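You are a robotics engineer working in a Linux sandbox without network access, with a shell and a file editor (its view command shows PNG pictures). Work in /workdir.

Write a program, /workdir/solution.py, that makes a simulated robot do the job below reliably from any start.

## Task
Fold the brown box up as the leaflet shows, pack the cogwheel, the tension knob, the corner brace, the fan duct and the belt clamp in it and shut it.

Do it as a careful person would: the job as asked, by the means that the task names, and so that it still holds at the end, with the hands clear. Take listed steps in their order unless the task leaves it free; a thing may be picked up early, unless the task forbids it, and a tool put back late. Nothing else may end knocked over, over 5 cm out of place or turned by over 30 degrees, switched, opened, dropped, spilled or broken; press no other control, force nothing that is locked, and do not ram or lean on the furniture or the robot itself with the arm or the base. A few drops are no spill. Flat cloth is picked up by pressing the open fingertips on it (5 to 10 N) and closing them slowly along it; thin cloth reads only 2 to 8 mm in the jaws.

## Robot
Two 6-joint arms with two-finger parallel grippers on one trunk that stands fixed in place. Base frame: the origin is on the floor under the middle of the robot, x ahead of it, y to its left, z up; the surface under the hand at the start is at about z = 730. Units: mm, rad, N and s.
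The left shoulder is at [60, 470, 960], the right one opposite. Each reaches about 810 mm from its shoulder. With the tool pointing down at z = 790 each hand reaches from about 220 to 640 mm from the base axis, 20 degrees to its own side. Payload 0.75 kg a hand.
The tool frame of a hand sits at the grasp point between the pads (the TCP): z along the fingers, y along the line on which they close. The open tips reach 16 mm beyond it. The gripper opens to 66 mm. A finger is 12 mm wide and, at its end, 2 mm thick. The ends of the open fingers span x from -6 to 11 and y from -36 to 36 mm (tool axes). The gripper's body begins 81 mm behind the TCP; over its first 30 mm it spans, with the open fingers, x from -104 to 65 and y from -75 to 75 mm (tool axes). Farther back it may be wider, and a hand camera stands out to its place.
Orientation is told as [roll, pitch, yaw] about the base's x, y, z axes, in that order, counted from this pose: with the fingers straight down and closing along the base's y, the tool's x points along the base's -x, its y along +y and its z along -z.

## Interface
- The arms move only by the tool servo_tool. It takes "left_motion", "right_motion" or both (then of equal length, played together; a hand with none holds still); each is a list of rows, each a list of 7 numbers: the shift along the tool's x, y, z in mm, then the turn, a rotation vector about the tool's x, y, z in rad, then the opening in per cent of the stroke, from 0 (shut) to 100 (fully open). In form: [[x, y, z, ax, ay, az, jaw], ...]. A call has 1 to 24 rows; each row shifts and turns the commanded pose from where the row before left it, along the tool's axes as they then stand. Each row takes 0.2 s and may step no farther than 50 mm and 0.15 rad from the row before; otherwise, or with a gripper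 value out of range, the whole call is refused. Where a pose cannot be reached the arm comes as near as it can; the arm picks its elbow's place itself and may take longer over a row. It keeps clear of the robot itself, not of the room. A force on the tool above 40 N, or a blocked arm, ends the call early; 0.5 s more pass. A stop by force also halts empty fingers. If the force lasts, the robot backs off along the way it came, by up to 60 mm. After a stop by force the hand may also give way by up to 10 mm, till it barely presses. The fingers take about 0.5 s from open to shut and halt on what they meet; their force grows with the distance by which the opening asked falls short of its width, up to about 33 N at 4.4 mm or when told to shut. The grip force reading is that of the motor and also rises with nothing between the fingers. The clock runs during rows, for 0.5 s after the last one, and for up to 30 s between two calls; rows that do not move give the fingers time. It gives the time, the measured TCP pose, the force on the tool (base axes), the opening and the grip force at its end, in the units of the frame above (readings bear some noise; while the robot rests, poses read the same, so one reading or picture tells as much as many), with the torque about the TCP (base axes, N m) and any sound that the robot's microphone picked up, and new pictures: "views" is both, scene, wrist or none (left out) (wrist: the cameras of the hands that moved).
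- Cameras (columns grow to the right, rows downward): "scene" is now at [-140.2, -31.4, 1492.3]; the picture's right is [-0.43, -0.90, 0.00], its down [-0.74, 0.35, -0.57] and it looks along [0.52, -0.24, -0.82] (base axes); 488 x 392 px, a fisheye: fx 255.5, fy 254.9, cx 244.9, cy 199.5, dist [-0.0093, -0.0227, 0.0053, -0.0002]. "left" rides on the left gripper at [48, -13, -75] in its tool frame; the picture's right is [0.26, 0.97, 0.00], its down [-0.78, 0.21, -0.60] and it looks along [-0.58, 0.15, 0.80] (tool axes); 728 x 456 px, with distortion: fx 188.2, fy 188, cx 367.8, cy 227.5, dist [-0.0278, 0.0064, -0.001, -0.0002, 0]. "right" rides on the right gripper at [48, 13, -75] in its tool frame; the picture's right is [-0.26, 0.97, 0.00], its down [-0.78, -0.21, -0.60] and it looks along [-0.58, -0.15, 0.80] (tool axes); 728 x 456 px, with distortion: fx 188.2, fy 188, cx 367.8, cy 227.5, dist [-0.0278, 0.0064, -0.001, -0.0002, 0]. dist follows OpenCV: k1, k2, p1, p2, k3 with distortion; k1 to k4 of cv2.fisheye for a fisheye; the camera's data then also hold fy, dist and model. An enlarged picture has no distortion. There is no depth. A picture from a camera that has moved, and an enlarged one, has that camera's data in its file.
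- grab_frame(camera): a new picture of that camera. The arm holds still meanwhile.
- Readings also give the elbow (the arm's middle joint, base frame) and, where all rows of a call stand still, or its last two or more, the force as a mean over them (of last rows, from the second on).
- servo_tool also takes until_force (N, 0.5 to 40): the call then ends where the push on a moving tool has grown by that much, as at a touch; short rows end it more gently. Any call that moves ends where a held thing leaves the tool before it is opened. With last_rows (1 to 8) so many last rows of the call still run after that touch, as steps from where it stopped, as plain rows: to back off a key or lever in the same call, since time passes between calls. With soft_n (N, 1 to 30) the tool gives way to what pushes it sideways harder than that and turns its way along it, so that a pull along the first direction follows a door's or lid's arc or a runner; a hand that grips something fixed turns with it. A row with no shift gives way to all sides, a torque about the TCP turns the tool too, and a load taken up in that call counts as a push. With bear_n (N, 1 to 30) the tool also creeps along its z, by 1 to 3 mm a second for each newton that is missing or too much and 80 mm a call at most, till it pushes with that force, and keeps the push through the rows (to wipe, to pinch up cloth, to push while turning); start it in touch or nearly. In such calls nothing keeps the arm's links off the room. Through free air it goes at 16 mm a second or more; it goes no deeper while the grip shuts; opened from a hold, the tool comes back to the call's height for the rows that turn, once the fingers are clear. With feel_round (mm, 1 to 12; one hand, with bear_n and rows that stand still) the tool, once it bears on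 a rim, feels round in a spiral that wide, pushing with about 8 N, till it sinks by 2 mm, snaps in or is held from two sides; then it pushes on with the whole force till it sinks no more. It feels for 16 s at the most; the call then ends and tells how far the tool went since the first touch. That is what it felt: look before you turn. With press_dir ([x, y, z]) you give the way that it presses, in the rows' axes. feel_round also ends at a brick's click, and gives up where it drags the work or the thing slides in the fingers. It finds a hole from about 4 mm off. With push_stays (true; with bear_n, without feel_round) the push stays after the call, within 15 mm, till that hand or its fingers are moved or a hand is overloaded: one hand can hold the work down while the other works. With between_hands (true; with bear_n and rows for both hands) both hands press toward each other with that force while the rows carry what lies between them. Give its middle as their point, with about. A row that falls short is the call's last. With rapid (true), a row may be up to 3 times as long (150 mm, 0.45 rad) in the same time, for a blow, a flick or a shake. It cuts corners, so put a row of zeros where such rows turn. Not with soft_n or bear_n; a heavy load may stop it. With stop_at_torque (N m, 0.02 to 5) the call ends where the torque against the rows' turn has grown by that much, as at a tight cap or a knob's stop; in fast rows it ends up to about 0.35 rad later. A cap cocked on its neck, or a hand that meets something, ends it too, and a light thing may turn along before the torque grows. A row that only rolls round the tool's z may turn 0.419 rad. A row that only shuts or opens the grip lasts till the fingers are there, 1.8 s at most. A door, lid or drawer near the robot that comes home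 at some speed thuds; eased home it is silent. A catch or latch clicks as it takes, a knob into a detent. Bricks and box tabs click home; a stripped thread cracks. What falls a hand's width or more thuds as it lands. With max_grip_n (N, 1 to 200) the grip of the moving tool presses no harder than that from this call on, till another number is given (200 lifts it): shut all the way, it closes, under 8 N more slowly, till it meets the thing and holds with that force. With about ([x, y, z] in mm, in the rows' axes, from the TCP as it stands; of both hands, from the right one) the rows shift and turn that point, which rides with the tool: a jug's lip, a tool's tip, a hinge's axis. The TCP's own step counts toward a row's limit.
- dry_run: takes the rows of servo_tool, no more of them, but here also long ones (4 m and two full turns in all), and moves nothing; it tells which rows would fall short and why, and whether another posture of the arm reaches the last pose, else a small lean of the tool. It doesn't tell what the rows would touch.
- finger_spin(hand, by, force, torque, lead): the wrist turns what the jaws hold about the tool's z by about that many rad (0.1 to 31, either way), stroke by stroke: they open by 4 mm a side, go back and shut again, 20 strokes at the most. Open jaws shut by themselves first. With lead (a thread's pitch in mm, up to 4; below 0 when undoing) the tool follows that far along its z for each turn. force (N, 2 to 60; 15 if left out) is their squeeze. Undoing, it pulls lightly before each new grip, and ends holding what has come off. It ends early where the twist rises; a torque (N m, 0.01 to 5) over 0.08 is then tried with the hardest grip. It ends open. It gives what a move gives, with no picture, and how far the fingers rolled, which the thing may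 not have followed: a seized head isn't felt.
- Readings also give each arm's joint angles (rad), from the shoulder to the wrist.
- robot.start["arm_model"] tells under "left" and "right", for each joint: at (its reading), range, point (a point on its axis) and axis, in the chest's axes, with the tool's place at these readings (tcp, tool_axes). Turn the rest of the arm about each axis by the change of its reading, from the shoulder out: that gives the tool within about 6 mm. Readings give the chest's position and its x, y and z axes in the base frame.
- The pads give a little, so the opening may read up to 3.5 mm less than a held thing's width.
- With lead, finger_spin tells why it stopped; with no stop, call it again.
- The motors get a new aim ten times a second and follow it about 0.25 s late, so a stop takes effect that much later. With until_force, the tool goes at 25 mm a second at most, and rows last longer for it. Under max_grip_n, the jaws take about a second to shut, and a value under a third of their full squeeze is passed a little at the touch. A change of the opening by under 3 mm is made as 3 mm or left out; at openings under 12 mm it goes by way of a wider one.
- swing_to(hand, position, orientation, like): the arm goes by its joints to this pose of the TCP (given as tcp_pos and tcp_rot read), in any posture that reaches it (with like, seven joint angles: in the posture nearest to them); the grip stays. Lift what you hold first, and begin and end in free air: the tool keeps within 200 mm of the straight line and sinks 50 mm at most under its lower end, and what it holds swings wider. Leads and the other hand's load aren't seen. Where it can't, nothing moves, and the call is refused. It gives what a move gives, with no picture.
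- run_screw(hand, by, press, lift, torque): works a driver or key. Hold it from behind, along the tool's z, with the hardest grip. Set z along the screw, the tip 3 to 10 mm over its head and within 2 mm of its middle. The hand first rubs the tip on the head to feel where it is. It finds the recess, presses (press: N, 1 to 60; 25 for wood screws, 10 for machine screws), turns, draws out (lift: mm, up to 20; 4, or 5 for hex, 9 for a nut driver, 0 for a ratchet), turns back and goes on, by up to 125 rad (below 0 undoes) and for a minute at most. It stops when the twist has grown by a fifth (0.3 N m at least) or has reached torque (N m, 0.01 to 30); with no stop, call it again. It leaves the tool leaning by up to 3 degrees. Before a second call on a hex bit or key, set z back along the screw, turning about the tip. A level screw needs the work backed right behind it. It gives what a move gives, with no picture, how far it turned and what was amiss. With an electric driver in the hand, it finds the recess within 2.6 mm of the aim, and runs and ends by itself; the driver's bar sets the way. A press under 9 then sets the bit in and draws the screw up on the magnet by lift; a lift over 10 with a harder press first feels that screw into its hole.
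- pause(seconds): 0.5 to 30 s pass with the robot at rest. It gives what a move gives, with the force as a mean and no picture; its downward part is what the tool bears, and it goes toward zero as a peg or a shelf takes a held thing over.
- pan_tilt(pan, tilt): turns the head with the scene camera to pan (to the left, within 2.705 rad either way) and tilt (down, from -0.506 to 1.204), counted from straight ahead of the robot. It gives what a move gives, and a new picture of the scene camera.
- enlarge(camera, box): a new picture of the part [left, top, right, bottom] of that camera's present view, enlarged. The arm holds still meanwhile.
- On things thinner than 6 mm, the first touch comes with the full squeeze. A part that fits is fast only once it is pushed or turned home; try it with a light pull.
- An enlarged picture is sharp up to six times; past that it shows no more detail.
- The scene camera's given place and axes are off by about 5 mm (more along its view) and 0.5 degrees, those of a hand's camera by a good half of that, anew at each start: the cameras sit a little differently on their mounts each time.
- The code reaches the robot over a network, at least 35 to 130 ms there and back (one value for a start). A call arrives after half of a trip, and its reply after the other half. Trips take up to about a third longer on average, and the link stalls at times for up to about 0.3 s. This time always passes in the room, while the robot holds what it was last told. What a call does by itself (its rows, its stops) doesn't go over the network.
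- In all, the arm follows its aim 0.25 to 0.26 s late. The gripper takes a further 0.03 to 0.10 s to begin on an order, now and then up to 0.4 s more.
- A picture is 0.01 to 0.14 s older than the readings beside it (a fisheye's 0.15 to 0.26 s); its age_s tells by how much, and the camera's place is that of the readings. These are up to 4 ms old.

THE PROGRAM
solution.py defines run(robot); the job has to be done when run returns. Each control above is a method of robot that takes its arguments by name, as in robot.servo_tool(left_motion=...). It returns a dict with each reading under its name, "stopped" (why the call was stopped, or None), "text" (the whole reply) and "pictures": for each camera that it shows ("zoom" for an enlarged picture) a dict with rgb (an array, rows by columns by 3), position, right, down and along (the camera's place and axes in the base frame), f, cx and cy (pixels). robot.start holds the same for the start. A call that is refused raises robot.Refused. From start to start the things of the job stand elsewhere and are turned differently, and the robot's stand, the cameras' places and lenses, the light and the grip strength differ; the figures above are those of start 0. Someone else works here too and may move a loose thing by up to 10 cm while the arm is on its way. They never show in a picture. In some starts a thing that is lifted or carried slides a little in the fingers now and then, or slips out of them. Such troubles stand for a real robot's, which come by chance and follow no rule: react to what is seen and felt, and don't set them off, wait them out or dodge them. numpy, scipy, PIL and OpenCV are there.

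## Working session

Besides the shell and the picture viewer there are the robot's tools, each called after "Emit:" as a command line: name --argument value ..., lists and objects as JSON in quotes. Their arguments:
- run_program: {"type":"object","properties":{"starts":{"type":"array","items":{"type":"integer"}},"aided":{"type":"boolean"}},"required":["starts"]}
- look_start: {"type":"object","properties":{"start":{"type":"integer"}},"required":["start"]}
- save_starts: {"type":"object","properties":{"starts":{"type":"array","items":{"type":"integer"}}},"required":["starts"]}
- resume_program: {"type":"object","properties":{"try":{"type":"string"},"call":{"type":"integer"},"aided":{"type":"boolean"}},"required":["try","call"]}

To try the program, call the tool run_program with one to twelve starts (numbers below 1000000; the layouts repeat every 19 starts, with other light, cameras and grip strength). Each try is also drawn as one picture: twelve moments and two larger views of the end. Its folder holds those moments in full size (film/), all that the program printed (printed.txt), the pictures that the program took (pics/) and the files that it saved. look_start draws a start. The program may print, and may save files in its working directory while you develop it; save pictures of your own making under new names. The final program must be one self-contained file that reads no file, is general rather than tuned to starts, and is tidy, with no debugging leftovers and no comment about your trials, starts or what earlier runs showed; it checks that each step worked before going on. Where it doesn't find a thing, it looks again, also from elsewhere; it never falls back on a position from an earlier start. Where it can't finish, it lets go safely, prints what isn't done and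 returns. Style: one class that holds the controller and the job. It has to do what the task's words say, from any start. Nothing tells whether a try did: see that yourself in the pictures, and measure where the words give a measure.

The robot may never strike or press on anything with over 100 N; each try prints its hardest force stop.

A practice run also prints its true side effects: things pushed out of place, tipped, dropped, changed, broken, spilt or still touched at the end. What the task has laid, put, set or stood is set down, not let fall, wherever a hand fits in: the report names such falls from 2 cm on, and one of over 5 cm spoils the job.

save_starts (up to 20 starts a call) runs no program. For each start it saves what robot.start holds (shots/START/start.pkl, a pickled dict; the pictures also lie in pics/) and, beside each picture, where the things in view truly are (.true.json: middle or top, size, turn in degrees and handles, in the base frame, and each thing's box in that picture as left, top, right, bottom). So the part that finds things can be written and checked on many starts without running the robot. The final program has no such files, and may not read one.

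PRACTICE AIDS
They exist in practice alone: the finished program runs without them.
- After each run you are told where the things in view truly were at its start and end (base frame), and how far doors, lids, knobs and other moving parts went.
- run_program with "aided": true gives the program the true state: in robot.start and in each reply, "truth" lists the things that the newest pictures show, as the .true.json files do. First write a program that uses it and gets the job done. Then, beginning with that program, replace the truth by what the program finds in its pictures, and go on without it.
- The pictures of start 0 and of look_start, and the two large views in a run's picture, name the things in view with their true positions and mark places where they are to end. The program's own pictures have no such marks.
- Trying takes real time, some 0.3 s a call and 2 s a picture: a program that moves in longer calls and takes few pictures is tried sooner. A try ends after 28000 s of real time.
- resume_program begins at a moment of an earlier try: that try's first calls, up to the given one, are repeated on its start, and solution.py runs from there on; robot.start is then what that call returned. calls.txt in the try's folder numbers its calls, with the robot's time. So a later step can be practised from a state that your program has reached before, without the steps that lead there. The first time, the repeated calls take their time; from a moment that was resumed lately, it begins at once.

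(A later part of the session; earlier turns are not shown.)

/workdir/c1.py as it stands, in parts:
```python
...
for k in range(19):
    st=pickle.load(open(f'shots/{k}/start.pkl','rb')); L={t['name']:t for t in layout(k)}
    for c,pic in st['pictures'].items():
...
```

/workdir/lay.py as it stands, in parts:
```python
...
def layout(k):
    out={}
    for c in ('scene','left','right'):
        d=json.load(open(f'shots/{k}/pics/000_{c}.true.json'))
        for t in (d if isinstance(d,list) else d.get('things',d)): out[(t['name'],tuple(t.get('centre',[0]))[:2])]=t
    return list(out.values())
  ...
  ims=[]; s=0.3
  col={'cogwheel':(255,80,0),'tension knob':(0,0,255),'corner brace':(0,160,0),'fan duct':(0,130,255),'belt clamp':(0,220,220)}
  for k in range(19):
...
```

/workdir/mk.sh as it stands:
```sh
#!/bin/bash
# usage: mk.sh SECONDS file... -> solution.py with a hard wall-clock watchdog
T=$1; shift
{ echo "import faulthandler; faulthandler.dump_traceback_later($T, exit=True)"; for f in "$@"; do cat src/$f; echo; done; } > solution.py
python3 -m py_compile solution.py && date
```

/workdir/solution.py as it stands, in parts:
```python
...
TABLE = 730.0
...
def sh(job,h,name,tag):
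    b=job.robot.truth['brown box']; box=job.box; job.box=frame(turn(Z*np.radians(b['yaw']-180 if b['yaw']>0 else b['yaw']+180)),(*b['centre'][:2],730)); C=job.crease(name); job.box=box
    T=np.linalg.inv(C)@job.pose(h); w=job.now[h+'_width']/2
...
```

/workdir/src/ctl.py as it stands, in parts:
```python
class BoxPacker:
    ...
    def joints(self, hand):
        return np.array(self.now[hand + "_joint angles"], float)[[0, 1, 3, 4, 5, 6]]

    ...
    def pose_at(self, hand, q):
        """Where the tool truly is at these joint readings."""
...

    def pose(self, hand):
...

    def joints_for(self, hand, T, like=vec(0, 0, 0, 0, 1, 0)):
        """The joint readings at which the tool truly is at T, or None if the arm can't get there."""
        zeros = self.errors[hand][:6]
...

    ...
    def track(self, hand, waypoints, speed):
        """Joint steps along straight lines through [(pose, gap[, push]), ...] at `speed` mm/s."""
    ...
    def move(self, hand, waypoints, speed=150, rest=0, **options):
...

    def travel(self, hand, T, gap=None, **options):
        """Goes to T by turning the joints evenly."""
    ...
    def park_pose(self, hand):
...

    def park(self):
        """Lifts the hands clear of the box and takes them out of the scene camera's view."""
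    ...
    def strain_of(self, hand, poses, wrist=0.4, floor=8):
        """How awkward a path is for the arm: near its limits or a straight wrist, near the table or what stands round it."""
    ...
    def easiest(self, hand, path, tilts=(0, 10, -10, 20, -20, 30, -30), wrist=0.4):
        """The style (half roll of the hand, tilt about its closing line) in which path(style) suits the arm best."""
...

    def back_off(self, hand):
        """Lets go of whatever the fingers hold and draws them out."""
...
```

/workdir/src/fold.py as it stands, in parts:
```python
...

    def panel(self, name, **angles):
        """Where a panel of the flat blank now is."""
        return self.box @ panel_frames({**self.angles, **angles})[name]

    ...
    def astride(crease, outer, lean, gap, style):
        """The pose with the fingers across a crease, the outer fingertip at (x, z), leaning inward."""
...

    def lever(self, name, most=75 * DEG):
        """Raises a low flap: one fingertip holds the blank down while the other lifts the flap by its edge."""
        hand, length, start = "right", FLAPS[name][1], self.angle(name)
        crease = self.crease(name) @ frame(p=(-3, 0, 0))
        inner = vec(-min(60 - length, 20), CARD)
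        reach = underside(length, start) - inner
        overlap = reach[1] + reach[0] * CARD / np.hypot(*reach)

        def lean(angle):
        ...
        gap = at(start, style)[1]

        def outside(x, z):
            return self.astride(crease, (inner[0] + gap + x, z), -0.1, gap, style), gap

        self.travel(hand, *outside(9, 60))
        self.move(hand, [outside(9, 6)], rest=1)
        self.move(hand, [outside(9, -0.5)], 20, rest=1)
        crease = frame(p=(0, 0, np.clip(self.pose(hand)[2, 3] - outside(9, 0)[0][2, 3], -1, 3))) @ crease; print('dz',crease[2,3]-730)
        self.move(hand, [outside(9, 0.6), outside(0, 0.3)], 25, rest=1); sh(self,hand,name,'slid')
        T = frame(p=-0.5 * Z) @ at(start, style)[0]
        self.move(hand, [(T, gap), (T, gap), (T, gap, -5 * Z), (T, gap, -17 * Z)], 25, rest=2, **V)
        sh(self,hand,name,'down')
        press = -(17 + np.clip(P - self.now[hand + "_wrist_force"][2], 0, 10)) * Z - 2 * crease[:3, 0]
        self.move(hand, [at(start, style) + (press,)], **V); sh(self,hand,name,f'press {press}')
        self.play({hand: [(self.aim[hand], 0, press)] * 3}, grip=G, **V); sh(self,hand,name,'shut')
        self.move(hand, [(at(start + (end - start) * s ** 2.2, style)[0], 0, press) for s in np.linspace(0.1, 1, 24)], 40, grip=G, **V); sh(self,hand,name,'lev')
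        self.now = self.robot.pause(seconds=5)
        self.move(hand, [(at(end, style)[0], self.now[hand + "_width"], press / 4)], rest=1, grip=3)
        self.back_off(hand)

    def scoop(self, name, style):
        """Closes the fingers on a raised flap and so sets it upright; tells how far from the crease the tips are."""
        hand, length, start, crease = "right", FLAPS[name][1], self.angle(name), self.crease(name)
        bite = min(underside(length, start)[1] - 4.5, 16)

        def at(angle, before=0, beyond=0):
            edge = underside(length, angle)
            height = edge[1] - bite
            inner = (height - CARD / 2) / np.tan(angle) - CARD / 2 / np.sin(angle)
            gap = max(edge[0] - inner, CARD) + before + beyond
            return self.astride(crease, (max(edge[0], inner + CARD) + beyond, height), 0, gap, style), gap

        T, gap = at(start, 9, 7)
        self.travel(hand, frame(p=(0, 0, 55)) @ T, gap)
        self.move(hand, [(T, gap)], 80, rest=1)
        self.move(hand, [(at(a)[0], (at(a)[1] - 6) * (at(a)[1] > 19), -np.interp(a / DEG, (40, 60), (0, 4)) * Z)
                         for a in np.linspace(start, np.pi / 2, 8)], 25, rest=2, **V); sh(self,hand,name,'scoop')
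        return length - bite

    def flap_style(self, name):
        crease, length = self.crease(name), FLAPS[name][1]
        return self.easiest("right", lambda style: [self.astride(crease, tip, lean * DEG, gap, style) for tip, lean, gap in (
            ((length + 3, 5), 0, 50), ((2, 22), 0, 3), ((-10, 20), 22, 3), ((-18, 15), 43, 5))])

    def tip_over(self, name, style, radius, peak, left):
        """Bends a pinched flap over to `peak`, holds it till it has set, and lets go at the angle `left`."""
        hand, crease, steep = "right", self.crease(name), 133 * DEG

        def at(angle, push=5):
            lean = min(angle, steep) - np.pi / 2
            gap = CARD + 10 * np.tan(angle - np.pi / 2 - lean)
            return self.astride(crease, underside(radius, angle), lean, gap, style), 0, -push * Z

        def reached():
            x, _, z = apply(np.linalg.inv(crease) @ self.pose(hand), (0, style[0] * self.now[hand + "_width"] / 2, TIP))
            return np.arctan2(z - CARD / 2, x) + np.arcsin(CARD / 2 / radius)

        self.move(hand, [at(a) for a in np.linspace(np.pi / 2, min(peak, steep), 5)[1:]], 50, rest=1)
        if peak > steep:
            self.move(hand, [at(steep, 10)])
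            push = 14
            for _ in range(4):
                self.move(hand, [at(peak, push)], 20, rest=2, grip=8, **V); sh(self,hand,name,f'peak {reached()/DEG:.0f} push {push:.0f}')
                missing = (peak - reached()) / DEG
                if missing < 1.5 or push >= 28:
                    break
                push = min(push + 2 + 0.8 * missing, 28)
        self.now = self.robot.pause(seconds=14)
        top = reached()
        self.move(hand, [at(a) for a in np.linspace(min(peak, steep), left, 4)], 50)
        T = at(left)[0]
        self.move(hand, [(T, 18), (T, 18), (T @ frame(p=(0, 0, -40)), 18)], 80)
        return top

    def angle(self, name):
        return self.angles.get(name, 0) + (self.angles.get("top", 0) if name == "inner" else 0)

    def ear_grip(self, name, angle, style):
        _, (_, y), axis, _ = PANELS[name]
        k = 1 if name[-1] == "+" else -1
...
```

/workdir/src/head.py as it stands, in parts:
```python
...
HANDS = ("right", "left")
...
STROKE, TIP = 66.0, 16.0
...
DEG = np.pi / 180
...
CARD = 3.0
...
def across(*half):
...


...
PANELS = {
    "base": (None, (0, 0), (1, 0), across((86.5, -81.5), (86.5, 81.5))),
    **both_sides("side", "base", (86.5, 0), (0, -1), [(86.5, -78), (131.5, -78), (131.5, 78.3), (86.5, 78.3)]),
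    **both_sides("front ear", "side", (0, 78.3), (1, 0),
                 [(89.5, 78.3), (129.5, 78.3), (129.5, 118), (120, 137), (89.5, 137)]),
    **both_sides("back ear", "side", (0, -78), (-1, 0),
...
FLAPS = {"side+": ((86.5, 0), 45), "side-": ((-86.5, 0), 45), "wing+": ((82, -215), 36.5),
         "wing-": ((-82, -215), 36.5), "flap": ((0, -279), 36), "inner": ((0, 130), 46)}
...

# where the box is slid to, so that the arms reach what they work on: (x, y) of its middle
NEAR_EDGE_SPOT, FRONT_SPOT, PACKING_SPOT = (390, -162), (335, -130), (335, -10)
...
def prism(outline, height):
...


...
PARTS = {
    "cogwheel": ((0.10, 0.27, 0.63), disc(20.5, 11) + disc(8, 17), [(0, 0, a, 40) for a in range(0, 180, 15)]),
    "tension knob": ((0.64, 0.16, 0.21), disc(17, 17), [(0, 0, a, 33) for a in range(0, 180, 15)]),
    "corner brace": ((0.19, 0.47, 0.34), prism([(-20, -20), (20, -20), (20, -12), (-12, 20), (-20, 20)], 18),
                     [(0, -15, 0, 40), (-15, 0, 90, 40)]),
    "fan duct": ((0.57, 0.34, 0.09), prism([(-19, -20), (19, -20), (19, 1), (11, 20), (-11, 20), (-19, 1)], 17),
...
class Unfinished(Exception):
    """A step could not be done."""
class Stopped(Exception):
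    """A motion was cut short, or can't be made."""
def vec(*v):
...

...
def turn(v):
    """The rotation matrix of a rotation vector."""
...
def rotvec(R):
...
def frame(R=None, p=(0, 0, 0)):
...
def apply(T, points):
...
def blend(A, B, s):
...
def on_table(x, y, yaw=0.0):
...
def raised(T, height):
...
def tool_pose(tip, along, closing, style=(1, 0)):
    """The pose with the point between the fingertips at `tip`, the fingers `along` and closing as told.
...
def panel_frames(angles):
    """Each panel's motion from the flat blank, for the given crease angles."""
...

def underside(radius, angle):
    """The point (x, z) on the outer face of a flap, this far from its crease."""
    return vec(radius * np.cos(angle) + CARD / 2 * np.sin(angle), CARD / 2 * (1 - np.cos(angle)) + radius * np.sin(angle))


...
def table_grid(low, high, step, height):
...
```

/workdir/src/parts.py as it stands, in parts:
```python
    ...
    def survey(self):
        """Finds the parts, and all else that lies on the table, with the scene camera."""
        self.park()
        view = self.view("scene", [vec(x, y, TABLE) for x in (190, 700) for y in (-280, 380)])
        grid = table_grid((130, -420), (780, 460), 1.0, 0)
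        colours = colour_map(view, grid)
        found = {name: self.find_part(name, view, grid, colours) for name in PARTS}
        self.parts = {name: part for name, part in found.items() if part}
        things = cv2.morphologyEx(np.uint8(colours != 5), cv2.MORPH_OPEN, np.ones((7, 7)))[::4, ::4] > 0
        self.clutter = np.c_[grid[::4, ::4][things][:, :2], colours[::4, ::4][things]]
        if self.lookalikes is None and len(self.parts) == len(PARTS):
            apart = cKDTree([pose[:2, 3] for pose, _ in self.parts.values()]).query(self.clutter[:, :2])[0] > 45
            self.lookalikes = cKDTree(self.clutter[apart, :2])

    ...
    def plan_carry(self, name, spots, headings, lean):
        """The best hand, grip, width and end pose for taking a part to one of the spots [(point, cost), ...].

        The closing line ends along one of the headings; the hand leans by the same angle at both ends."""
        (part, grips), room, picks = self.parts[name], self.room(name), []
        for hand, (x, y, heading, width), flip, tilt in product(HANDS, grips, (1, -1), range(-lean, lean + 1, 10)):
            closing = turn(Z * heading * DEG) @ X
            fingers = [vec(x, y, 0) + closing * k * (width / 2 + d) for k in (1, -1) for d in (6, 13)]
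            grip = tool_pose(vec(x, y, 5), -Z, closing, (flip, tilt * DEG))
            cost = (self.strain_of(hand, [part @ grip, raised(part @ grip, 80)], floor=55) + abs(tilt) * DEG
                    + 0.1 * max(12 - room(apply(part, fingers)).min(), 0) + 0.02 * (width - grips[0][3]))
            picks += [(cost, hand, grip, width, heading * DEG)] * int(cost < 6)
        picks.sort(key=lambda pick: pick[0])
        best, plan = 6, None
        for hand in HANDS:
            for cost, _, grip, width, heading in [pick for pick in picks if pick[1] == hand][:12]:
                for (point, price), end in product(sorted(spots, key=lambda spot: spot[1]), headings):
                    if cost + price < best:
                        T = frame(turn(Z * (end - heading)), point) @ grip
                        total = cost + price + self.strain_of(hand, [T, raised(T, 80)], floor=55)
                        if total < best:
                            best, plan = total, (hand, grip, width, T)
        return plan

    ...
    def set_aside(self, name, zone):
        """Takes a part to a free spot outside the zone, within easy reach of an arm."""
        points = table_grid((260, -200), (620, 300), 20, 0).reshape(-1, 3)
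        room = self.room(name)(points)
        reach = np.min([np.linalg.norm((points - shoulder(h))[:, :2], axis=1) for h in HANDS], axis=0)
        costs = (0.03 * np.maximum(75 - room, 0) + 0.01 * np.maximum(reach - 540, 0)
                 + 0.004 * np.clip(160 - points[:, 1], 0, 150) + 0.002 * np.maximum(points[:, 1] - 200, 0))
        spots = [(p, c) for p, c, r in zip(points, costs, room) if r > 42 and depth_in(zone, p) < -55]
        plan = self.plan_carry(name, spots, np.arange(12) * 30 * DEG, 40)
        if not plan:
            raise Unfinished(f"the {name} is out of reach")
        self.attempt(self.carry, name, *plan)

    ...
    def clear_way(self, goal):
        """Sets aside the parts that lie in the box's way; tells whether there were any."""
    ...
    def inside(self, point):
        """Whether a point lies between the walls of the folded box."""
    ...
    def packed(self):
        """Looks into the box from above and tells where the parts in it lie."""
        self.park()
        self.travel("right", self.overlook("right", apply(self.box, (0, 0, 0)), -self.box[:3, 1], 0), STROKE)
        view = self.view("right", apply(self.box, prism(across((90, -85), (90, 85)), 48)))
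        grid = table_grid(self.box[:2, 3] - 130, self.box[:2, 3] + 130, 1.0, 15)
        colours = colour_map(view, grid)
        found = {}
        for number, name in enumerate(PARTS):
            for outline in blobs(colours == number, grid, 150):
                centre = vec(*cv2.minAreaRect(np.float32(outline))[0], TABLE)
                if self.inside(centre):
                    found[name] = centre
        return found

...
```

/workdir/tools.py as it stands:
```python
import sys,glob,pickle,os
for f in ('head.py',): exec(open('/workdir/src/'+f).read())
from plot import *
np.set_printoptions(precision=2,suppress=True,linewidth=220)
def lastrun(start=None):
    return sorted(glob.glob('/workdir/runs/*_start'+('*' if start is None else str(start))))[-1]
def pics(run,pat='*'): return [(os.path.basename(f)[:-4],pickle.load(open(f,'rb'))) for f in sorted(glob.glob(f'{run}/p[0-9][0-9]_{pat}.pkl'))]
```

```bash
cd /workdir; python3 - <<'E'
import re
p='src/fold.py'; s=open(p).read()
s=re.sub(r"; (print|sh|show|sf|sl)\(.*","",s); s=s.replace(", **V","").replace("        sh(self,hand,name,'down')\n","")
s=s.replace("P - self.now","22 - self.now").replace("grip=G","grip=13")
s=s.replace("def lever(self, name, most=75 * DEG):","def lever(self, name, most):")
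s=s.replace("crease = frame(p=(0, 0, np.clip(self.pose(hand)[2, 3] - outside(9, 0)[0][2, 3], -1, 3))) @ crease","crease = raised(crease, np.clip(self.pose(hand)[2, 3] - outside(9, 0)[0][2, 3], -1, 3))")
s=s.replace("frame(p=-0.5 * Z) @ at(start, style)[0]","raised(at(start, style)[0], -0.5)").replace("frame(p=(0, 0, 55)) @ T","raised(T, 55)")
a=s.index("    def flap_style"); b=s.index("    def tip_over")
s=s[:a]+s[b:]
s=s.replace("def tip_over(self, name, style, radius, peak, left):","def tip_over(self, name, style, radius, peak):").replace("holds it till it has set, and lets go at the angle `left`.","holds it till it has set, and lets go of it upright.")
s=s.replace("        top = reached()\n","").replace("        return top\n","").replace("min(peak, steep), left, 4)","min(peak, steep), 95 * DEG, 4)").replace("T = at(left)[0]","T = at(95 * DEG)[0]")
a=s.index("    def angle(self")
s=s[:a]+'''    def stand_up(self, name, peak):
        crease, length = self.crease(name), FLAPS[name][1]
        style = self.easiest("right", lambda style: [self.astride(crease, tip, lean * DEG, gap, style) for tip, lean, gap in (
            ((length + 3, 5), 0, 50), ((2, 22), 0, 3), ((-10, 20), 22, 3), ((-18, 15), 43, 5))])
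        self.tip_over(name, style, self.scoop(name, style), peak)

    def turn_ear(self, name, peak):
        """Pinches an ear from above, turns it in to `peak`, holds it till it has set and lets go."""
        hand, start, push = "right", self.angle(name), -6 * Z
        _, (_, y), axis, _ = PANELS[name]
        k = 1 if name[-1] == "+" else -1

        def at(angle, style):
            return self.panel(name, **{name: angle}) @ tool_pose(vec(k * 116, y + axis[0] * 30, CARD / 2), -k * X, Z, style)

        style = self.easiest(hand, lambda style: [at(a, style) for a in np.linspace(start, peak, 6)])
        T = at(start, style)
        self.travel(hand, T @ frame(p=(0, 0, -45)), 26)
        self.move(hand, [(T, 26)], 80, rest=1)
        self.move(hand, [(T, 0), (T, 0), (T, 0), (T, 0, push)], 40)
        self.move(hand, [(at(a, style), 0, push) for a in np.linspace(start, peak, 9)[1:]], 50, rest=1)
        self.now = self.robot.pause(seconds=14)
        self.move(hand, [(at(a, style), 0, push) for a in np.linspace(peak, 92 * DEG, 4)[1:]], 60)
        T = at(92 * DEG, style)
        self.move(hand, [(T, 0), (T, 18), (T, 18), (T @ frame(p=(0, 0, -40)), 18)], 80)
'''
s=s.replace('''    def panel(self, name, **angles):''','''    def angle(self, name):
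        """How far a crease is folded; for the inner wall, its double crease."""
        return self.angles[name] + (self.angles["top"] if name == "inner" else 0)

    def panel(self, name, **angles):''')
open(p,'w').write(s)
E
cat > src/roll.py <<'E'

    def shift(self, goal):
        """Slides the box to `goal` by its far side wall."""
        hand, push = "right", -3 * Z

        def at(s, style):
            return blend(self.box, goal, s) @ tool_pose(vec(86.5, 0, 27), -Z, X, style)

        style = self.easiest(hand, lambda style: [at(s, style) for s in (0, 0.5, 1)])
        T, end = at(0, style), at(1, style)
        self.travel(hand, raised(T, 60), 30)
        self.move(hand, [(T, 30)], 80, rest=1)
        self.move(hand, [(T, 0), (T, 0), (T, 0), (T, 0, push)], 40)
        self.move(hand, [(at(s, style), 0, push) for s in np.linspace(0, 1, 5)[1:]], 60, rest=1)
        self.box = goal
        self.move(hand, [(end, 30), (end, 30), (raised(end, 60), 30)], 100)

    def in_box(self, y, z, lean, style):
        """A pose over the box's middle line, closing across the box and leaning toward its front."""
        return self.box @ tool_pose(vec(0, y, z), vec(0, -np.sin(lean), -np.cos(lean)), X, style)

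    def pin(self, hand, T, gap, force):
        """Sets the fingertips down at T and leaves them pressing."""
        self.travel(hand, raised(T, 70), gap)
        self.move(hand, [(raised(T, 8), gap)], 100)
        self.move(hand, [(T, gap), (T, gap, -force * Z)], 30, rest=3)

    def unpin(self, hand):
        T = self.pose_at(hand, self.aim[hand])
        self.move(hand, [(T, None), (raised(T, 70), None)], 100)

    def press(self, y, z, force):
        """Presses on the box from above with both fingertips, wide apart."""
        style = self.easiest("right", lambda style: [self.in_box(y, z + up, 0, style) for up in (0, 70)], tilts=(0, 10, -10, 20, -20))
        self.pin("right", self.in_box(y, z, 0, style), 60, force)
        self.unpin("right")

    def front_crease(self):
        return self.box @ frame(np.array([Y, -X, Z]).T, (0, 81.5, 0))

    @staticmethod
    def on_inner(front, fold, y):
        """(x, z) from the front crease of a point on the inner wall's outer face."""
        return apply(panel_frames(front_angles(front, fold))["inner"], (0, y, 0))[1:] - (81.5, 0)

    def with_floor_held(self, step):
        self.pin("right", self.in_box(-40, CARD, -0.5, (1, 0)), 8, 18)
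        step()
        self.unpin("right")

    def lift_front(self):
        """Gets a finger under the raised edge of the inner wall and bends the front wall up with it."""
        hand, crease, gap = "left", self.front_crease(), 56
        edge = self.on_inner(self.angle("front"), self.angle("inner"), 176)
        arc = [self.on_inner(a * DEG, 22 * DEG, 156) for a in np.linspace(25, 92, 8)]
        style = self.easiest(hand, lambda style: [self.astride(crease, tip, -40 * DEG, gap, style) for tip in (edge, arc[4], arc[-1])])

        def at(tip):
            return self.astride(crease, tip, -40 * DEG, gap, style), gap

        self.travel(hand, *at((edge[0] + 15, 60)))
        self.move(hand, [at((edge[0] + 10, 8))], rest=1)
        self.move(hand, [at((edge[0] + 8, 1.5)) + (-3 * Z,), at((edge[0] - 0.8 * edge[1] - 2, 1.5))], 25, rest=1)
        self.move(hand, [at((edge[0] - 17, max(22, edge[1] + 5)))], 30)
        self.move(hand, [at(tip) for tip in arc if tip[1] > edge[1]], 40)
        self.now = self.robot.pause(seconds=4)
        self.move(hand, [at(arc[5]), at(arc[3]), at((90, 70)), at((100, 120))], 60)

    def roll_front(self):
        """Sweeps the inner wall over the top of the front wall and squeezes the two together."""
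        hand, crease = "left", self.front_crease()
        start, fold = self.angle("front"), self.angle("inner")

        def at(front, fold, style):
            tip = self.on_inner(front, fold, 169) + (2 * max(np.cos(fold), 0), 0)
            outer = self.on_inner(front, 0, 126.6)[0] + np.interp(fold / DEG, (120, 150, 180), (9, 3, 0))
            lean = np.interp(front + fold, np.radians((90, 180)), (-35 * DEG, 0))
            gap = np.clip((outer - tip[0]) / np.cos(lean), 4, 62)
            return (self.astride(crease, tip + gap * vec(np.cos(lean), np.sin(lean)), lean, gap, style), gap,
                    -np.interp(fold / DEG, (90, 150), (0, 12)) * Z)

        rise = [(a, fold) for a in np.linspace(start, np.pi / 2, 4)]
        over = [(np.pi / 2, b) for b in np.linspace(fold, np.pi, 11)[1:]]
        style = self.easiest(hand, lambda style: [at(*a, style)[0] for a in rise[::3] + over[::3]], tilts=(0, 10, -10, 20, -20))
        first, gap, _ = at(start - 12 * DEG, fold, style)
        self.travel(hand, frame(p=15 * crease[:3, 0] + 45 * Z) @ first, gap)
        self.move(hand, [(first, gap)], 80)
        self.move(hand, [at(*a, style) for a in rise + over], 40, rest=1)
        T, _, push = at(*over[-1], style)
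        self.move(hand, [(T, 0, push)], 40, rest=5)
        self.back_off(hand)
E
cat > src/lid.py <<'E'

    def lift_lid(self):
        """Raises the lid by its flap till the back wall keeps it off the table."""
        hand = "right"

        def at(s, style):
            return self.panel("flap", back=40 * DEG * s, lid=10 * DEG * s, flap=np.pi / 2) @ tool_pose(vec(0, -298, CARD / 2), Y, Z, style)

        style = self.easiest(hand, lambda style: [at(s, style) for s in (0, 0.5, 1)])
        T = at(0, style)
        self.travel(hand, raised(T, 50), 30)
        self.move(hand, [(T, 30), (T, 0)], 80, rest=3)
        self.move(hand, [(at(s, style), 0) for s in np.linspace(0, 1, 7)[1:]], 60)
        self.now = self.robot.pause(seconds=5)
        T = at(0.5, style)
        self.move(hand, [(at(0.75, style), 0), (T, 0), (T, 30), (T, 30), (T @ frame(p=(0, 0, -45)), 30)], 80)
        self.angles.update(back=20 * DEG, lid=0.0)

    def sweep_lid(self):
        """Gets the fingers behind the lid and pushes it up, over and down."""
        hand, start = "right", (self.angle("back") + self.angle("lid")) / DEG
        _, end, height = apply(panel_frames(self.angles)["lid"], (0, -279, 0))

        def behind(back, lid):
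            clear = np.interp(back + lid, (45, 135), (9, 4))
            return apply(panel_frames({"back": back * DEG, "lid": lid * DEG})["lid"], (0, -232, -clear))[1:]

        if start < 40:
            entry = [(end - 45, height + 80), (end - 45, height + 40), (end - 35, 18), (end + 25, 18)]
        else:
            entry = [apply(panel_frames(self.angles)["lid"], (0, y, -40))[1:] for y in (-320, -232)]
        arc = [behind(*a) for a in ((35, 5), (50, 8), (65, 10), (80, 12), (90, 17), (90, 32), (90, 47), (90, 60),
                                    (88, 72), (86, 82), (86, 88), (88, 90)) if sum(a) > min(start, 170)]
        entry, arc = ([(self.in_box(y, z, -40 * DEG, (1, 0)), 50) for y, z in tips] for tips in (entry, arc))
        self.travel(hand, *entry[0])
        self.move(hand, entry[1:], 100)
        self.move(hand, arc[:-5], 60) if arc[:-5] else None
        self.move(hand, arc[-5:], 30, rest=2)

    def close_lid(self):
        """Shuts the lid while the left fingers hold the box by its front wall and lead the flap in behind it."""
        self.pin("left", self.in_box(74, 50, 28 * DEG, (-1, 0)), 50, 22)
        if self.angle("back") + self.angle("lid") < 14 * DEG:
            self.lift_lid()
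        self.sweep_lid()
        self.unpin("left")
        self.unpin("right")
        self.angles.update(back=88 * DEG, lid=90 * DEG)
E
python3 - <<'E'
p='/workdir/src/lid.py'; s=open(p).read()
s=s.replace('''        self.move(hand, arc[:-5], 60) if arc[:-5] else None
        self.move(hand, arc[-5:], 30, rest=2)
''','''        self.play({hand: self.track(hand, arc, 45)})
''').replace("self.play({hand: self.track(hand, arc, 45)})","self.move(hand, arc, 45, rest=2)")
open(p,'w').write(s)
p='/workdir/src/head.py'; s=open(p).read()
s=s.replace('''def underside(''','''def front_angles(front, fold):
    """The three creases of the front; of a fold over the wall's top, the first crease takes the most."""
    top = min(0.85 * fold, np.pi / 2)
    return {"front": front, "top": top, "inner": fold - top}


def underside(''')
open(p,'w').write(s)
p='/workdir/src/parts.py'; s=open(p).read()
s=s.replace('''self.travel("right", self.overlook("right", apply(self.box, (0, 0, 0)), -self.box[:3, 1], 0), STROKE)
        view = self.view("right", apply(self.box, prism(across((90, -85), (90, 85)), 48)))''','''hand = self.overlook(self.box[:3, 3] - 78 * self.box[:3, 1], -self.box[:3, 1], (-10,), 300)
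        view = self.view(hand, apply(self.box, prism(across((90, -85), (90, 85)), 48)))''').replace('''        self.park()
        hand = self.overlook''','''        hand = self.overlook''')
open(p,'w').write(s)
E
cat > src/look.py <<'E'

    def overlook(self, target, outward, slants, height):
        """Takes a hand's camera over a point, to look at it from outside at one of the slants; tells which hand."""
        options = []
        for hand, slant, roll in product(HANDS, slants, (0, 25, -25, 50, -50)):
            R = turn(np.cross(Z, outward) * (slant + 5) * DEG) @ turn(Z * roll * DEG) @ np.array([outward, np.cross(-Z, outward), -Z]).T
            T = frame(R, target + (outward * np.tan(slant * DEG) + Z) * height - R @ self.in_tool[hand][:3, 3])
            options.append((self.strain_of(hand, [T], wrist=0.2) - 0.03 * slant + 0.01 * abs(roll) + (hand == "left"), hand, T))
        cost, hand, T = min(options, key=lambda option: option[0])
        if cost == np.inf:
            raise Stopped("no camera can be taken there")
        self.travel(hand, T, STROKE)
        return hand

    def look(self, name):
        """Finds where the box is and how far the named panel is folded, from afar and then from near by."""
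        self.park()
        self.locate(self.view("scene", apply(self.box, prism(across((150, -330), (150, 190)), 50))), name)
        point, outward = LOOKOUTS[name.rstrip("+-")]
        mirror = (-1 if name[-1] == "-" else 1, 1, 1)
        point, outward = vec(*point, 0) * mirror, vec(*outward, 0) * mirror
        hand = self.overlook(apply(self.box, point), self.box[:3, :3] @ outward, (20, 15, 10, 5, 0, -5), 220)
        corners = [point + outward * a + np.cross(Z, outward) * b + Z * c for a, b, c in product((-150, 35), (-150, 150), (0, 45))]
        self.refine(self.view(hand, apply(self.box, corners)), name)
        if hand == "left":
            self.park()
E
cat > src/job.py <<'E'

    # ---- the job

    def bring_to(self, spot, name):
        """Looks at the box and the named panel, and slides the box to the spot unless it stands there."""
        goal, marks = on_table(*spot), [(0, 130, 0), (0, -215, 0)]
        for _ in range(8):
            self.look(name)
            if np.linalg.norm(apply(self.box, marks) - apply(goal, marks), axis=1).max() < 22:
                return
            if not self.clear_way(goal):
                self.attempt(self.shift, goal)
        raise Unfinished("the box could not be slid to where the arms reach it")

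    def raise_flap(self, name, spot, peak, enough):
        """Folds a flap upright: levers it till the fingers can take it, then bends it over so that it stays."""
        bends = 0
        for _ in range(12):
            if spot:
                self.bring_to(spot, name)
            else:
                self.look(name)
            if self.angle(name) > (enough - 4 * max(bends - 1, 0)) * DEG:
                return
            if self.angle(name) < 27 * DEG:
                self.attempt(self.lever, name, 75 * DEG)
            else:
                self.attempt(self.stand_up, name, min(peak + 5 * bends, 158) * DEG)
                bends += 1
        raise Unfinished(f"the {name} panel is not folded")

    def fold_ear(self, name):
        for turns in range(6):
            self.bring_to(NEAR_EDGE_SPOT, name)
            if self.angle(name) > (80 - 3 * max(turns - 1, 0)) * DEG:
                return
            self.attempt(self.turn_ear, name, min(154 + 3 * turns, 160) * DEG)
        raise Unfinished(f"the {name} panel is not folded")

    def fold_front(self):
        """Raises the front wall, rolls the inner wall over the ears and presses its tabs home."""
        presses = 0
        for _ in range(14):
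            self.bring_to(FRONT_SPOT, "inner")
            front, fold = self.angle("front") / DEG, self.angle("inner") / DEG
            if front > 78 and fold > 155:
                if self.clicks >= 2 and presses or presses >= 3:
                    return
                self.attempt(self.press, 77, 49, 28)
                presses += 1
            elif front > 33:
                self.clicks = presses = 0
                self.attempt(self.with_floor_held, self.roll_front)
            elif self.on_inner(front * DEG, fold * DEG, 176)[1] > 4.5:
                self.attempt(self.with_floor_held, self.lift_front)
            else:
                self.attempt(self.lever, "inner", 44 * DEG)
        raise Unfinished("the front wall is not folded")

    def shut(self):
        for _ in range(6):
            self.bring_to(PACKING_SPOT, "lid")
            fold = (self.angle("back") + self.angle("lid")) / DEG
            if fold > 176:
                return
            if fold > 168:
                self.attempt(self.press, 50, 49, 8)
            else:
                self.attempt(self.close_lid)
        raise Unfinished("the lid is not shut")

    def steps(self):
        return [("finding the box", self.prepare),
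                ("clearing the box's way", lambda: self.clear_way(on_table(*NEAR_EDGE_SPOT))),
                ("the far side", lambda: self.raise_flap("side+", None, 146, 81)),
                ("the near side", lambda: self.raise_flap("side-", NEAR_EDGE_SPOT, 146, 81)),
                ("the front ears", lambda: [self.fold_ear("front ear" + s) for s in "+-"]),
                ("the back ears", lambda: [self.fold_ear("back ear" + s) for s in "+-"]),
                ("the front wall", self.fold_front),
                ("the far wing", lambda: self.raise_flap("wing+", FRONT_SPOT, 150, 84)),
                ("the near wing", lambda: self.raise_flap("wing-", NEAR_EDGE_SPOT, 150, 84)),
                ("the tuck flap", lambda: self.raise_flap("flap", NEAR_EDGE_SPOT, 156, 77)),
                ("packing", self.pack),
                ("shutting the lid", self.shut)]
E
python3 - <<'E'
p='/workdir/src/head.py'; s=open(p).read()
s=s.replace('''# where the box is slid to''','''# the point to look at for each panel, and the way out of the box there
LOOKOUTS = {"side": ((128, 0), (1, 0)), "wing": ((115, -215), (1, 0)), "flap": ((0, -312), (0, -1)),
            "front ear": ((0, 120), (0, 1)), "back ear": ((0, -120), (0, -1)), "inner": ((0, 165), (0, 1)),
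            "base": ((0, -100), (0, -1)), "lid": ((0, 85), (0, 1))}
# where the box is slid to''')
open(p,'w').write(s)
E
cat > src/dev2.py <<'E'

import pickle, os, time, sys, traceback
np.set_printoptions(precision=1, suppress=True, linewidth=220)
TN={'left side':'side+','right side':'side-','left front ear':'front ear+','right front ear':'front ear-','left back ear':'back ear+','right back ear':'back ear-','front wall':'front','wall top':'top','inner wall':'inner','back wall':'back','lid':'lid','left lid wing':'wing+','right lid wing':'wing-','lid flap':'flap'}
TRUST=False; TRACE=False
class Spy:
    def __init__(s,robot,n0=0): s.r=robot; s.start=robot.start; s.Refused=robot.Refused; s.n=n0; s.truth={}; s.note(robot.start)
    def note(s,r):
        s.fresh={t['name']:t for t in (r.get('truth') or [])}; s.truth.update(s.fresh)
    def __getattr__(s,name):
        def f(**k):
            try: r=getattr(s.r,name)(**k)
            except s.Refused as e: s.n+=1; print('   !! refused',s.n,name,e); raise
            s.n+=1; s.note(r)
            if r.get('stopped'): print('   !!',s.n,name,r['stopped'][:110])
            elif name=='servo_tool':
                extra=[l[:150] for l in r['text'].split('\n') if not l.startswith(('stops so far','clock','left_','right_','chest','head','left joints','right joints'))]
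                if extra: print('   ::',s.n,extra)
            return r
        return f
def tbox(tr):
    b=tr['brown box']; return on_table(*b['centre'][:2],np.radians((b['yaw']+360)%360-180))
def tangles(tr): return {TN[k[10:]]:v['now']*DEG for k,v in tr.items() if k[10:] in TN}
def bstr(B): return f"({B[0,3]:.0f},{B[1,3]:.0f},{rotvec(B[:3,:3])[2]/DEG:.1f})"
class Dev(BoxPacker):
    def __init__(s,robot): super().__init__(Spy(robot))
    def save(s,tag):
        d={k:v for k,v in s.__dict__.items() if k!='robot'}; d['_n']=s.robot.n; d['_truth']=s.robot.truth
        d['now']={k:v for k,v in s.now.items() if k!='pictures'}; d['plain']={c:{**p,'rgb':np.zeros(p['rgb'].shape[:2]+(0,))} for c,p in s.plain.items()}
        pickle.dump(d,open(f'st_{tag}.pkl','wb'))
    @classmethod
    def load(c,robot,run,tag):
        d=pickle.load(open(f'/workdir/runs/{run}/st_{tag}.pkl','rb')); s=c.__new__(c); s.robot=Spy(robot,d.pop('_n')); s.robot.truth={**d.pop('_truth'),**s.robot.truth}; s.__dict__.update(d); return s
    def keep(s,tag,v,**more):
        pic=dict(v[0]); f=f'p{s.robot.n:04d}_{tag}'; cv2.imwrite(f+'.png',pic.pop('rgb')[:,:,::-1])
        pickle.dump(dict(view=(pic,v[1]),truth=dict(s.robot.truth),fresh=list(s.robot.fresh),box=s.box,angles=dict(s.angles),**more),open(f+'.pkl','wb'))
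    def locate(s,v,name):
        s.keep('S_'+name,v)
        if TRUST:
            B=tbox(s.robot.truth); s.moved=np.linalg.norm((B-s.box)[:2,3]); s.box=B; s.angles.update(tangles(s.robot.truth))
        else: return super().locate(v,name)
    def refine(s,v,name):
        s.keep('W_'+name,v)
        if not TRUST: return super().refine(v,name)
    def look(s,name):
        super().look(name); tr=s.robot.truth; ks={'inner':('front','top','inner'),'lid':('back','lid','flap','wing+','wing-'),'base':()}.get(name,(name,))
        t=f"{s.robot.n} t{s.now['clock']:.0f} {name} {bstr(s.box)} {[round(s.angles[k]/DEG) for k in ks]}"
        if 'brown box' in tr and not TRUST:
            E=np.linalg.inv(tbox(tr))@s.box; t+=f" | err {bstr(E)} true {[round(tangles(tr).get(k,0)/DEG) for k in ks]}"
        if TRUST and s.moved>25: t+=f' MOVED {s.moved:.0f}'
        print(t)
    def find_part(s,name,view,grid,colours):
        r=super().find_part(name,view,grid,colours); t=s.robot.truth.get(name)
        if len(grid)<400:
            s.keep('P_'+name,view); print(f"      {name}: ", 'none' if not r else bstr(r[0])+(' block' if r[1] is not PARTS[name][2] else ''), (t['centre'],t['yaw'],t['tilt']) if t else '')
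        elif name=='cogwheel': s.keep('V',view)
        return r
    def attempt(s,step,*a):
        s.save(str(s.robot.n)); nm=step.__name__+' '+' '.join(x if isinstance(x,str) else x.__name__ for x in a if isinstance(x,str) or callable(x))
        if step.__name__=='carry': nm+=f' tilt {np.arccos(-a[2][2,2])/DEG:.0f} w {a[3]:.0f} from {bstr(s.parts[a[0]][0])} to {a[4][:3,3]}'
        def told(*a):
            try: step(*a)
            except Stopped as e: print('   stopped:',str(e)[:100],[f.name for f in traceback.extract_tb(e.__traceback__)][1:3],traceback.extract_tb(e.__traceback__)[1].line[:90]); raise
        print('   >',s.robot.n,nm); return super().attempt(told,*a)
    def play(s,tracks,grip=200,**o):
        if TRACE: o['views']='scene'
        try: super().play(tracks,grip,**o)
        finally:
            if TRACE:
                for h in tracks:
                    B=tbox(s.robot.truth); T=np.linalg.inv(B)@s.pose(h); w=s.now[h+'_width']/2; A=tangles(s.robot.truth)
                    print(f"     {s.robot.n} {h[0]} {apply(T,[0,w,TIP])} {apply(T,[0,-w,TIP])} w {2*w:.1f} F {B[:3,:3].T@np.array(s.now[h+'_wrist_force'])} {bstr(B)}",[round(A.get(k,0)/DEG) for k in TRACE])
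    def go(s,first=0,last=99):
        for k,(n,f) in enumerate(s.steps()):
            if first<=k<=last:
                s.save(f'k{k}'); print(f'== {k} {n} (call {s.robot.n}, cpu {time.process_time():.0f})'); f()
                if k==0: print('   leaflet',[(t['name'],t['centre'],t['yaw'],t['size']) for t in s.robot.truth.values() if 'leaflet' in t['name'] or 'sheet' in t['name']],bstr(s.box))
        s.park(); s.robot.grab_frame(camera='scene'); print('END',{k:round(v/DEG) for k,v in tangles(s.robot.truth).items()})
E
cat > src/x21.py <<'E'
TRUST=True
def run(robot):
    Dev(robot).go()
E
cat > mk2.sh <<'E'
#!/bin/bash
# usage: mk2.sh SECONDS xN.py
./mk.sh $1 head.py ctl.py see.py look.py parts.py fold.py roll.py lid.py job.py dev2.py $2
E
chmod +x mk2.sh; ./mk2.sh 3000 x21.py; python3 -m pyflakes solution.py 2>&1 | head; cat mock0.py | head -50; df -h /workdir | tail -1
```

```text
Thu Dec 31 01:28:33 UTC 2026
python3.13: No module named pyflakes
import pickle,json,signal,sys,traceback,runpy
import numpy as np
class Mock:
    class Refused(Exception): pass
    def __init__(s,i):
        s.start=pickle.load(open(f'shots/{i}/start.pkl','rb')); s.start['truth']=json.load(open(f'shots/{i}/pics/000_scene.true.json'))['things']; s.n=0
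    def __getattr__(s,n):
        def f(**k): s.n+=1; return s.start
        return f
m=Mock(5); g=runpy.run_path('solution.py')
def al(sig,fr):
    while fr.f_code.co_name!='run': fr=fr.f_back
    print('stuck after',m.n,'calls; commanded z',fr.f_locals['cmd'][fr.f_locals['h']][0][2]); sys.exit()
signal.signal(signal.SIGALRM,al); signal.alarm(8)
g['run'](m); print('finished',m.n)
/dev/vda        252G  2.2G   80G   3% /
```

```bash
cd /workdir; cat > mock1.py <<'E'
import sys,time,pickle,traceback
from lay import layout
for f in 'head ctl see look parts fold roll lid job'.split(): src=globals().get('src','')+open(f'src/{f}.py').read()
exec(src)
class R:
    class Refused(Exception): pass
    def __init__(s,k): s.start=pickle.load(open(f'shots/{k}/start.pkl','rb'))
    def pause(s,**k): s.job.t+=k['seconds']; return s.job.now
class M(BoxPacker):
    t=0
    def setq(s,h,q,gap,push):
        s.aim[h]=q; s.gap[h]=gap; s.push[h]=push; s.now[h+'_joint angles']=np.insert(q,2,0); s.now[h+'_width']=gap or 30; s.now[h+'_wrist_force']=[0,0,20]
    def swing(s,h,q): s.setq(h,q,66,np.zeros(3))
    def play(s,tr,grip=200,**o):
        for h,t in tr.items():
            s.t+=0.2*len(t)+0.6
            for q,_,_ in t:
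                if s.cur!='look' and (q[4]<0.12 or q[2]<0.45): s.warn.add(f'{s.cur}:q2={q[2]:.1f},q4={q[4]:.1f}')
            s.setq(h,*t[-1])
    def prepare(s):
        for h in HANDS: s.swing(h,s.joints_for(h,s.park_pose(h)))
    def view(s,c,p): return None
    def locate(s,v,n): pass
    def refine(s,v,n): pass
    def survey(s):
        s.park(); s.parts={n:(T,PARTS[n][2]) for n,T in s.P.items()}; c=[]
        for n,T,(a,b) in [(n,T,(40,40) if n!='belt clamp' else (42,24)) for n,T in s.P.items()]+s.O:
            g=table_grid((-a/2,-b/2),(a/2+1,b/2+1),4,-TABLE).reshape(-1,3)
            if n in('cogwheel','tension knob'): g=g[np.hypot(*g[:,:2].T)<20]
            c+=[(*p[:2],list(PARTS).index(n) if n in PARTS else 6) for p in apply(T,g)]
        s.clutter=np.array(c)
    def packed(s): return {n:T[:3,3] for n,T in s.P.items() if s.inside(T[:3,3])}
    def attempt(s,step,*a):
        n=step.__name__; n=a[0].__name__ if n=='with_floor_held' else n; s.cur=n+(' '+a[0] if a and isinstance(a[0],str) else ''); A=s.angles
        if n=='carry':
            nm,h,grip,w,end=a; T0=s.P[nm]; s.travel(h,raised(T0@grip,80)); s.move(h,[(T0@grip,0)]); s.travel(h,raised(end,80)); s.move(h,[(end,0)]); s.P[nm]=T=end@np.linalg.inv(grip); s.t+=12
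            s.log.append(f"{nm[:4]}:{h[0]}{np.arccos(-grip[2,2])/DEG:.0f}"+('' if s.inside(T[:3,3]) else f"({T[0,3]:.0f},{T[1,3]:.0f})")); return True
        try: step(*a)
        except Stopped as e: raise Unfinished(s.cur+' '+str(e))
        if n=='lever':
            if a[0]=='inner': A.update(front_angles(0,10*DEG))
            else: A[a[0]]+=22*DEG
        if n in('stand_up','turn_ear'): A[a[0]]=87*DEG
        if n=='lift_front': A['front']=49*DEG
        if n=='roll_front': A.update(front_angles(np.pi/2,np.pi))
        if n=='press': s.clicks=2
        s.cur='look'
for k in [int(a) for a in sys.argv[1:]] or range(19):
    r=R(k); j=M(r); r.job=j; j.now=dict(r.start); j.warn=set(); j.log=[]; j.cur='look'; L=layout(k); t0=time.time()
    ot=lambda t,d=0:on_table(*t['centre'][:2],np.radians(t['yaw']-d))
    j.box=[ot(t,180) for t in L if t['name']=='brown box'][0]; j.P={t['name']:ot(t) for t in L if t['name'] in PARTS}
    j.O=[(t['name'],ot(t),t['size'][:2]) for t in L if 'size' in t and t['name'] not in PARTS and not t['name'].startswith('brown')]
    try:
        for n,f in j.steps(): f(); j.log+=['|']
    except Exception as e: print('FAIL',n,repr(e)); traceback.print_exc(limit=-3) if not isinstance(e,Unfinished) else 0
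    print(k,f'{j.t:.0f}s cpu {time.time()-t0:.0f}',' '.join(j.log),sorted(j.warn)[:6],flush=True)
E
timeout 550 python3 mock1.py
```

```text
0 1247s cpu 2 | | | | | | fan :l0(380,200) belt:l0(280,160) corn:l10(520,220) | | | | tens:l0 belt:l0 fan :l0 corn:l0 cogw:l10 | | []
1 1250s cpu 2 | cogw:l0(500,200) fan :l20(560,280) | | | | | | | | | belt:l0(420,160) tens:l10 belt:l0 corn:l0 cogw:l0 fan :l0 | | []
2 1257s cpu 2 | fan :r20(340,140) | | | | | corn:l0(520,200) | | | | belt:l0(260,180) cogw:l20 fan :l0 tens:l0 belt:l0 corn:l0 | | []
3 1286s cpu 4 | tens:l0(460,200) corn:l20(260,200) | | | | | fan :l0(360,220) | | | | belt:l0(540,260) cogw:l0 tens:l0 corn:l10 fan :l0 belt:l0 | | []
4 1166s cpu 1 | | | | | | | | | | cogw:l0 tens:l0 belt:l0 fan :l0 corn:l10 | | []
5 1177s cpu 2 | | | | | | | | | | tens:l20 belt:l10 corn:l0 fan :l0 cogw:l0 | | []
FAIL packing Unfinished('the fan duct is out of reach')
6 1052s cpu 2 | cogw:l10(500,180) tens:l0(340,160) | | | | | corn:l0(440,100) | | | | corn:l0(260,180) []
7 1286s cpu 3 | corn:l0(520,200) | | | | | cogw:l0(280,160) | | | | belt:l0(400,200) fan :l10 tens:l30(320,260) cogw:l0 corn:l0 belt:l0 tens:l0 | | []
8 1267s cpu 3 | corn:r20(260,140) tens:r20(420,80) | | | | | tens:l0(500,200) fan :l0(420,140) | | | | belt:l20 corn:l0 fan :l0 cogw:l0 tens:l0 | | []
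9 1258s cpu 3 | cogw:l0(460,200) | | | | | belt:l0(280,160) | | | | corn:r30(380,160) tens:l10 corn:l0 belt:l0 cogw:l0 fan :l0 | | []
10 1247s cpu 2 | tens:l10(460,200) corn:r0(280,80) | | | | | corn:l0(280,160) | | | | belt:l0 fan :l0 corn:l0 cogw:l0 tens:l0 | | []
11 1220s cpu 2 | | | | | | fan :l0(280,160) tens:l0(400,200) | | | | corn:l20 fan :l0 belt:l0 tens:l0 cogw:l0 | | []
12 1217s cpu 2 | | | | | | corn:l0(480,200) cogw:l0(280,160) | | | | fan :l10 cogw:l0 corn:l0 tens:l0 belt:l0 | | []
13 1323s cpu 3 | fan :l0(500,200) corn:l0(280,160) belt:l0(380,200) tens:r0(260,60) | | | | | tens:l0(260,260) | | | | cogw:l30(560,280) corn:l0 fan :l0 belt:l0 tens:l0 cogw:l0 | | []
14 1245s cpu 3 | cogw:l10(520,200) tens:l0(280,240) | | | | | fan :l0(440,260) | | | | corn:l0 belt:l0 cogw:l0 tens:l0 fan :l10 | | []
15 1284s cpu 4 | cogw:l0(500,200) tens:r0(580,-200) | | | | | corn:l0(400,200) | | | | belt:l20(340,280) tens:r0 fan :l0 cogw:l0 corn:l0 belt:l0 | | []
16 1210s cpu 2 | | | | | | corn:l0(280,160) | | | | tens:l0 cogw:l0 fan :l0 corn:l0 belt:l10 | | []
17 1169s cpu 2 | | | | | | | | | | tens:l0 corn:l0 cogw:l0 belt:l0 fan :l10 | | []
18 1170s cpu 2 | | | | | | | | | | corn:l10 belt:l0 tens:l0 cogw:l10 fan :l0 | | []
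```

```bash
cd /workdir; sed -i 's/floor=55/floor=30/g; s/int(cost < 6)/int(cost < 8)/; s/best, plan = 6, None/best, plan = 8, None/; s/np.arange(12) \* 30 \* DEG, 40)/np.arange(12) * 30 * DEG, 50)/' src/parts.py; python3 mock1.py 6 8 13
./mk2.sh 3600 x21.py
```

```text
6 1302s cpu 3 | cogw:l10(500,180) tens:l0(340,160) | | | | | corn:l0(440,100) | | | | corn:l0(260,180) fan :l40(420,160) belt:l20 tens:l0 fan :l0 cogw:l0 corn:l0 | | []
8 1244s cpu 3 | corn:r20(260,140) tens:l40(500,160) | | | | | fan :l0(440,240) | | | | belt:l20 corn:l0 tens:l0 cogw:l0 fan :l0 | | []
13 1323s cpu 3 | fan :l0(500,200) corn:l0(280,160) belt:l0(380,200) tens:r0(260,60) | | | | | tens:l0(260,260) | | | | cogw:l30(560,280) corn:l0 fan :l0 belt:l0 tens:l0 cogw:l0 | | []
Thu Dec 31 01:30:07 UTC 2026
```

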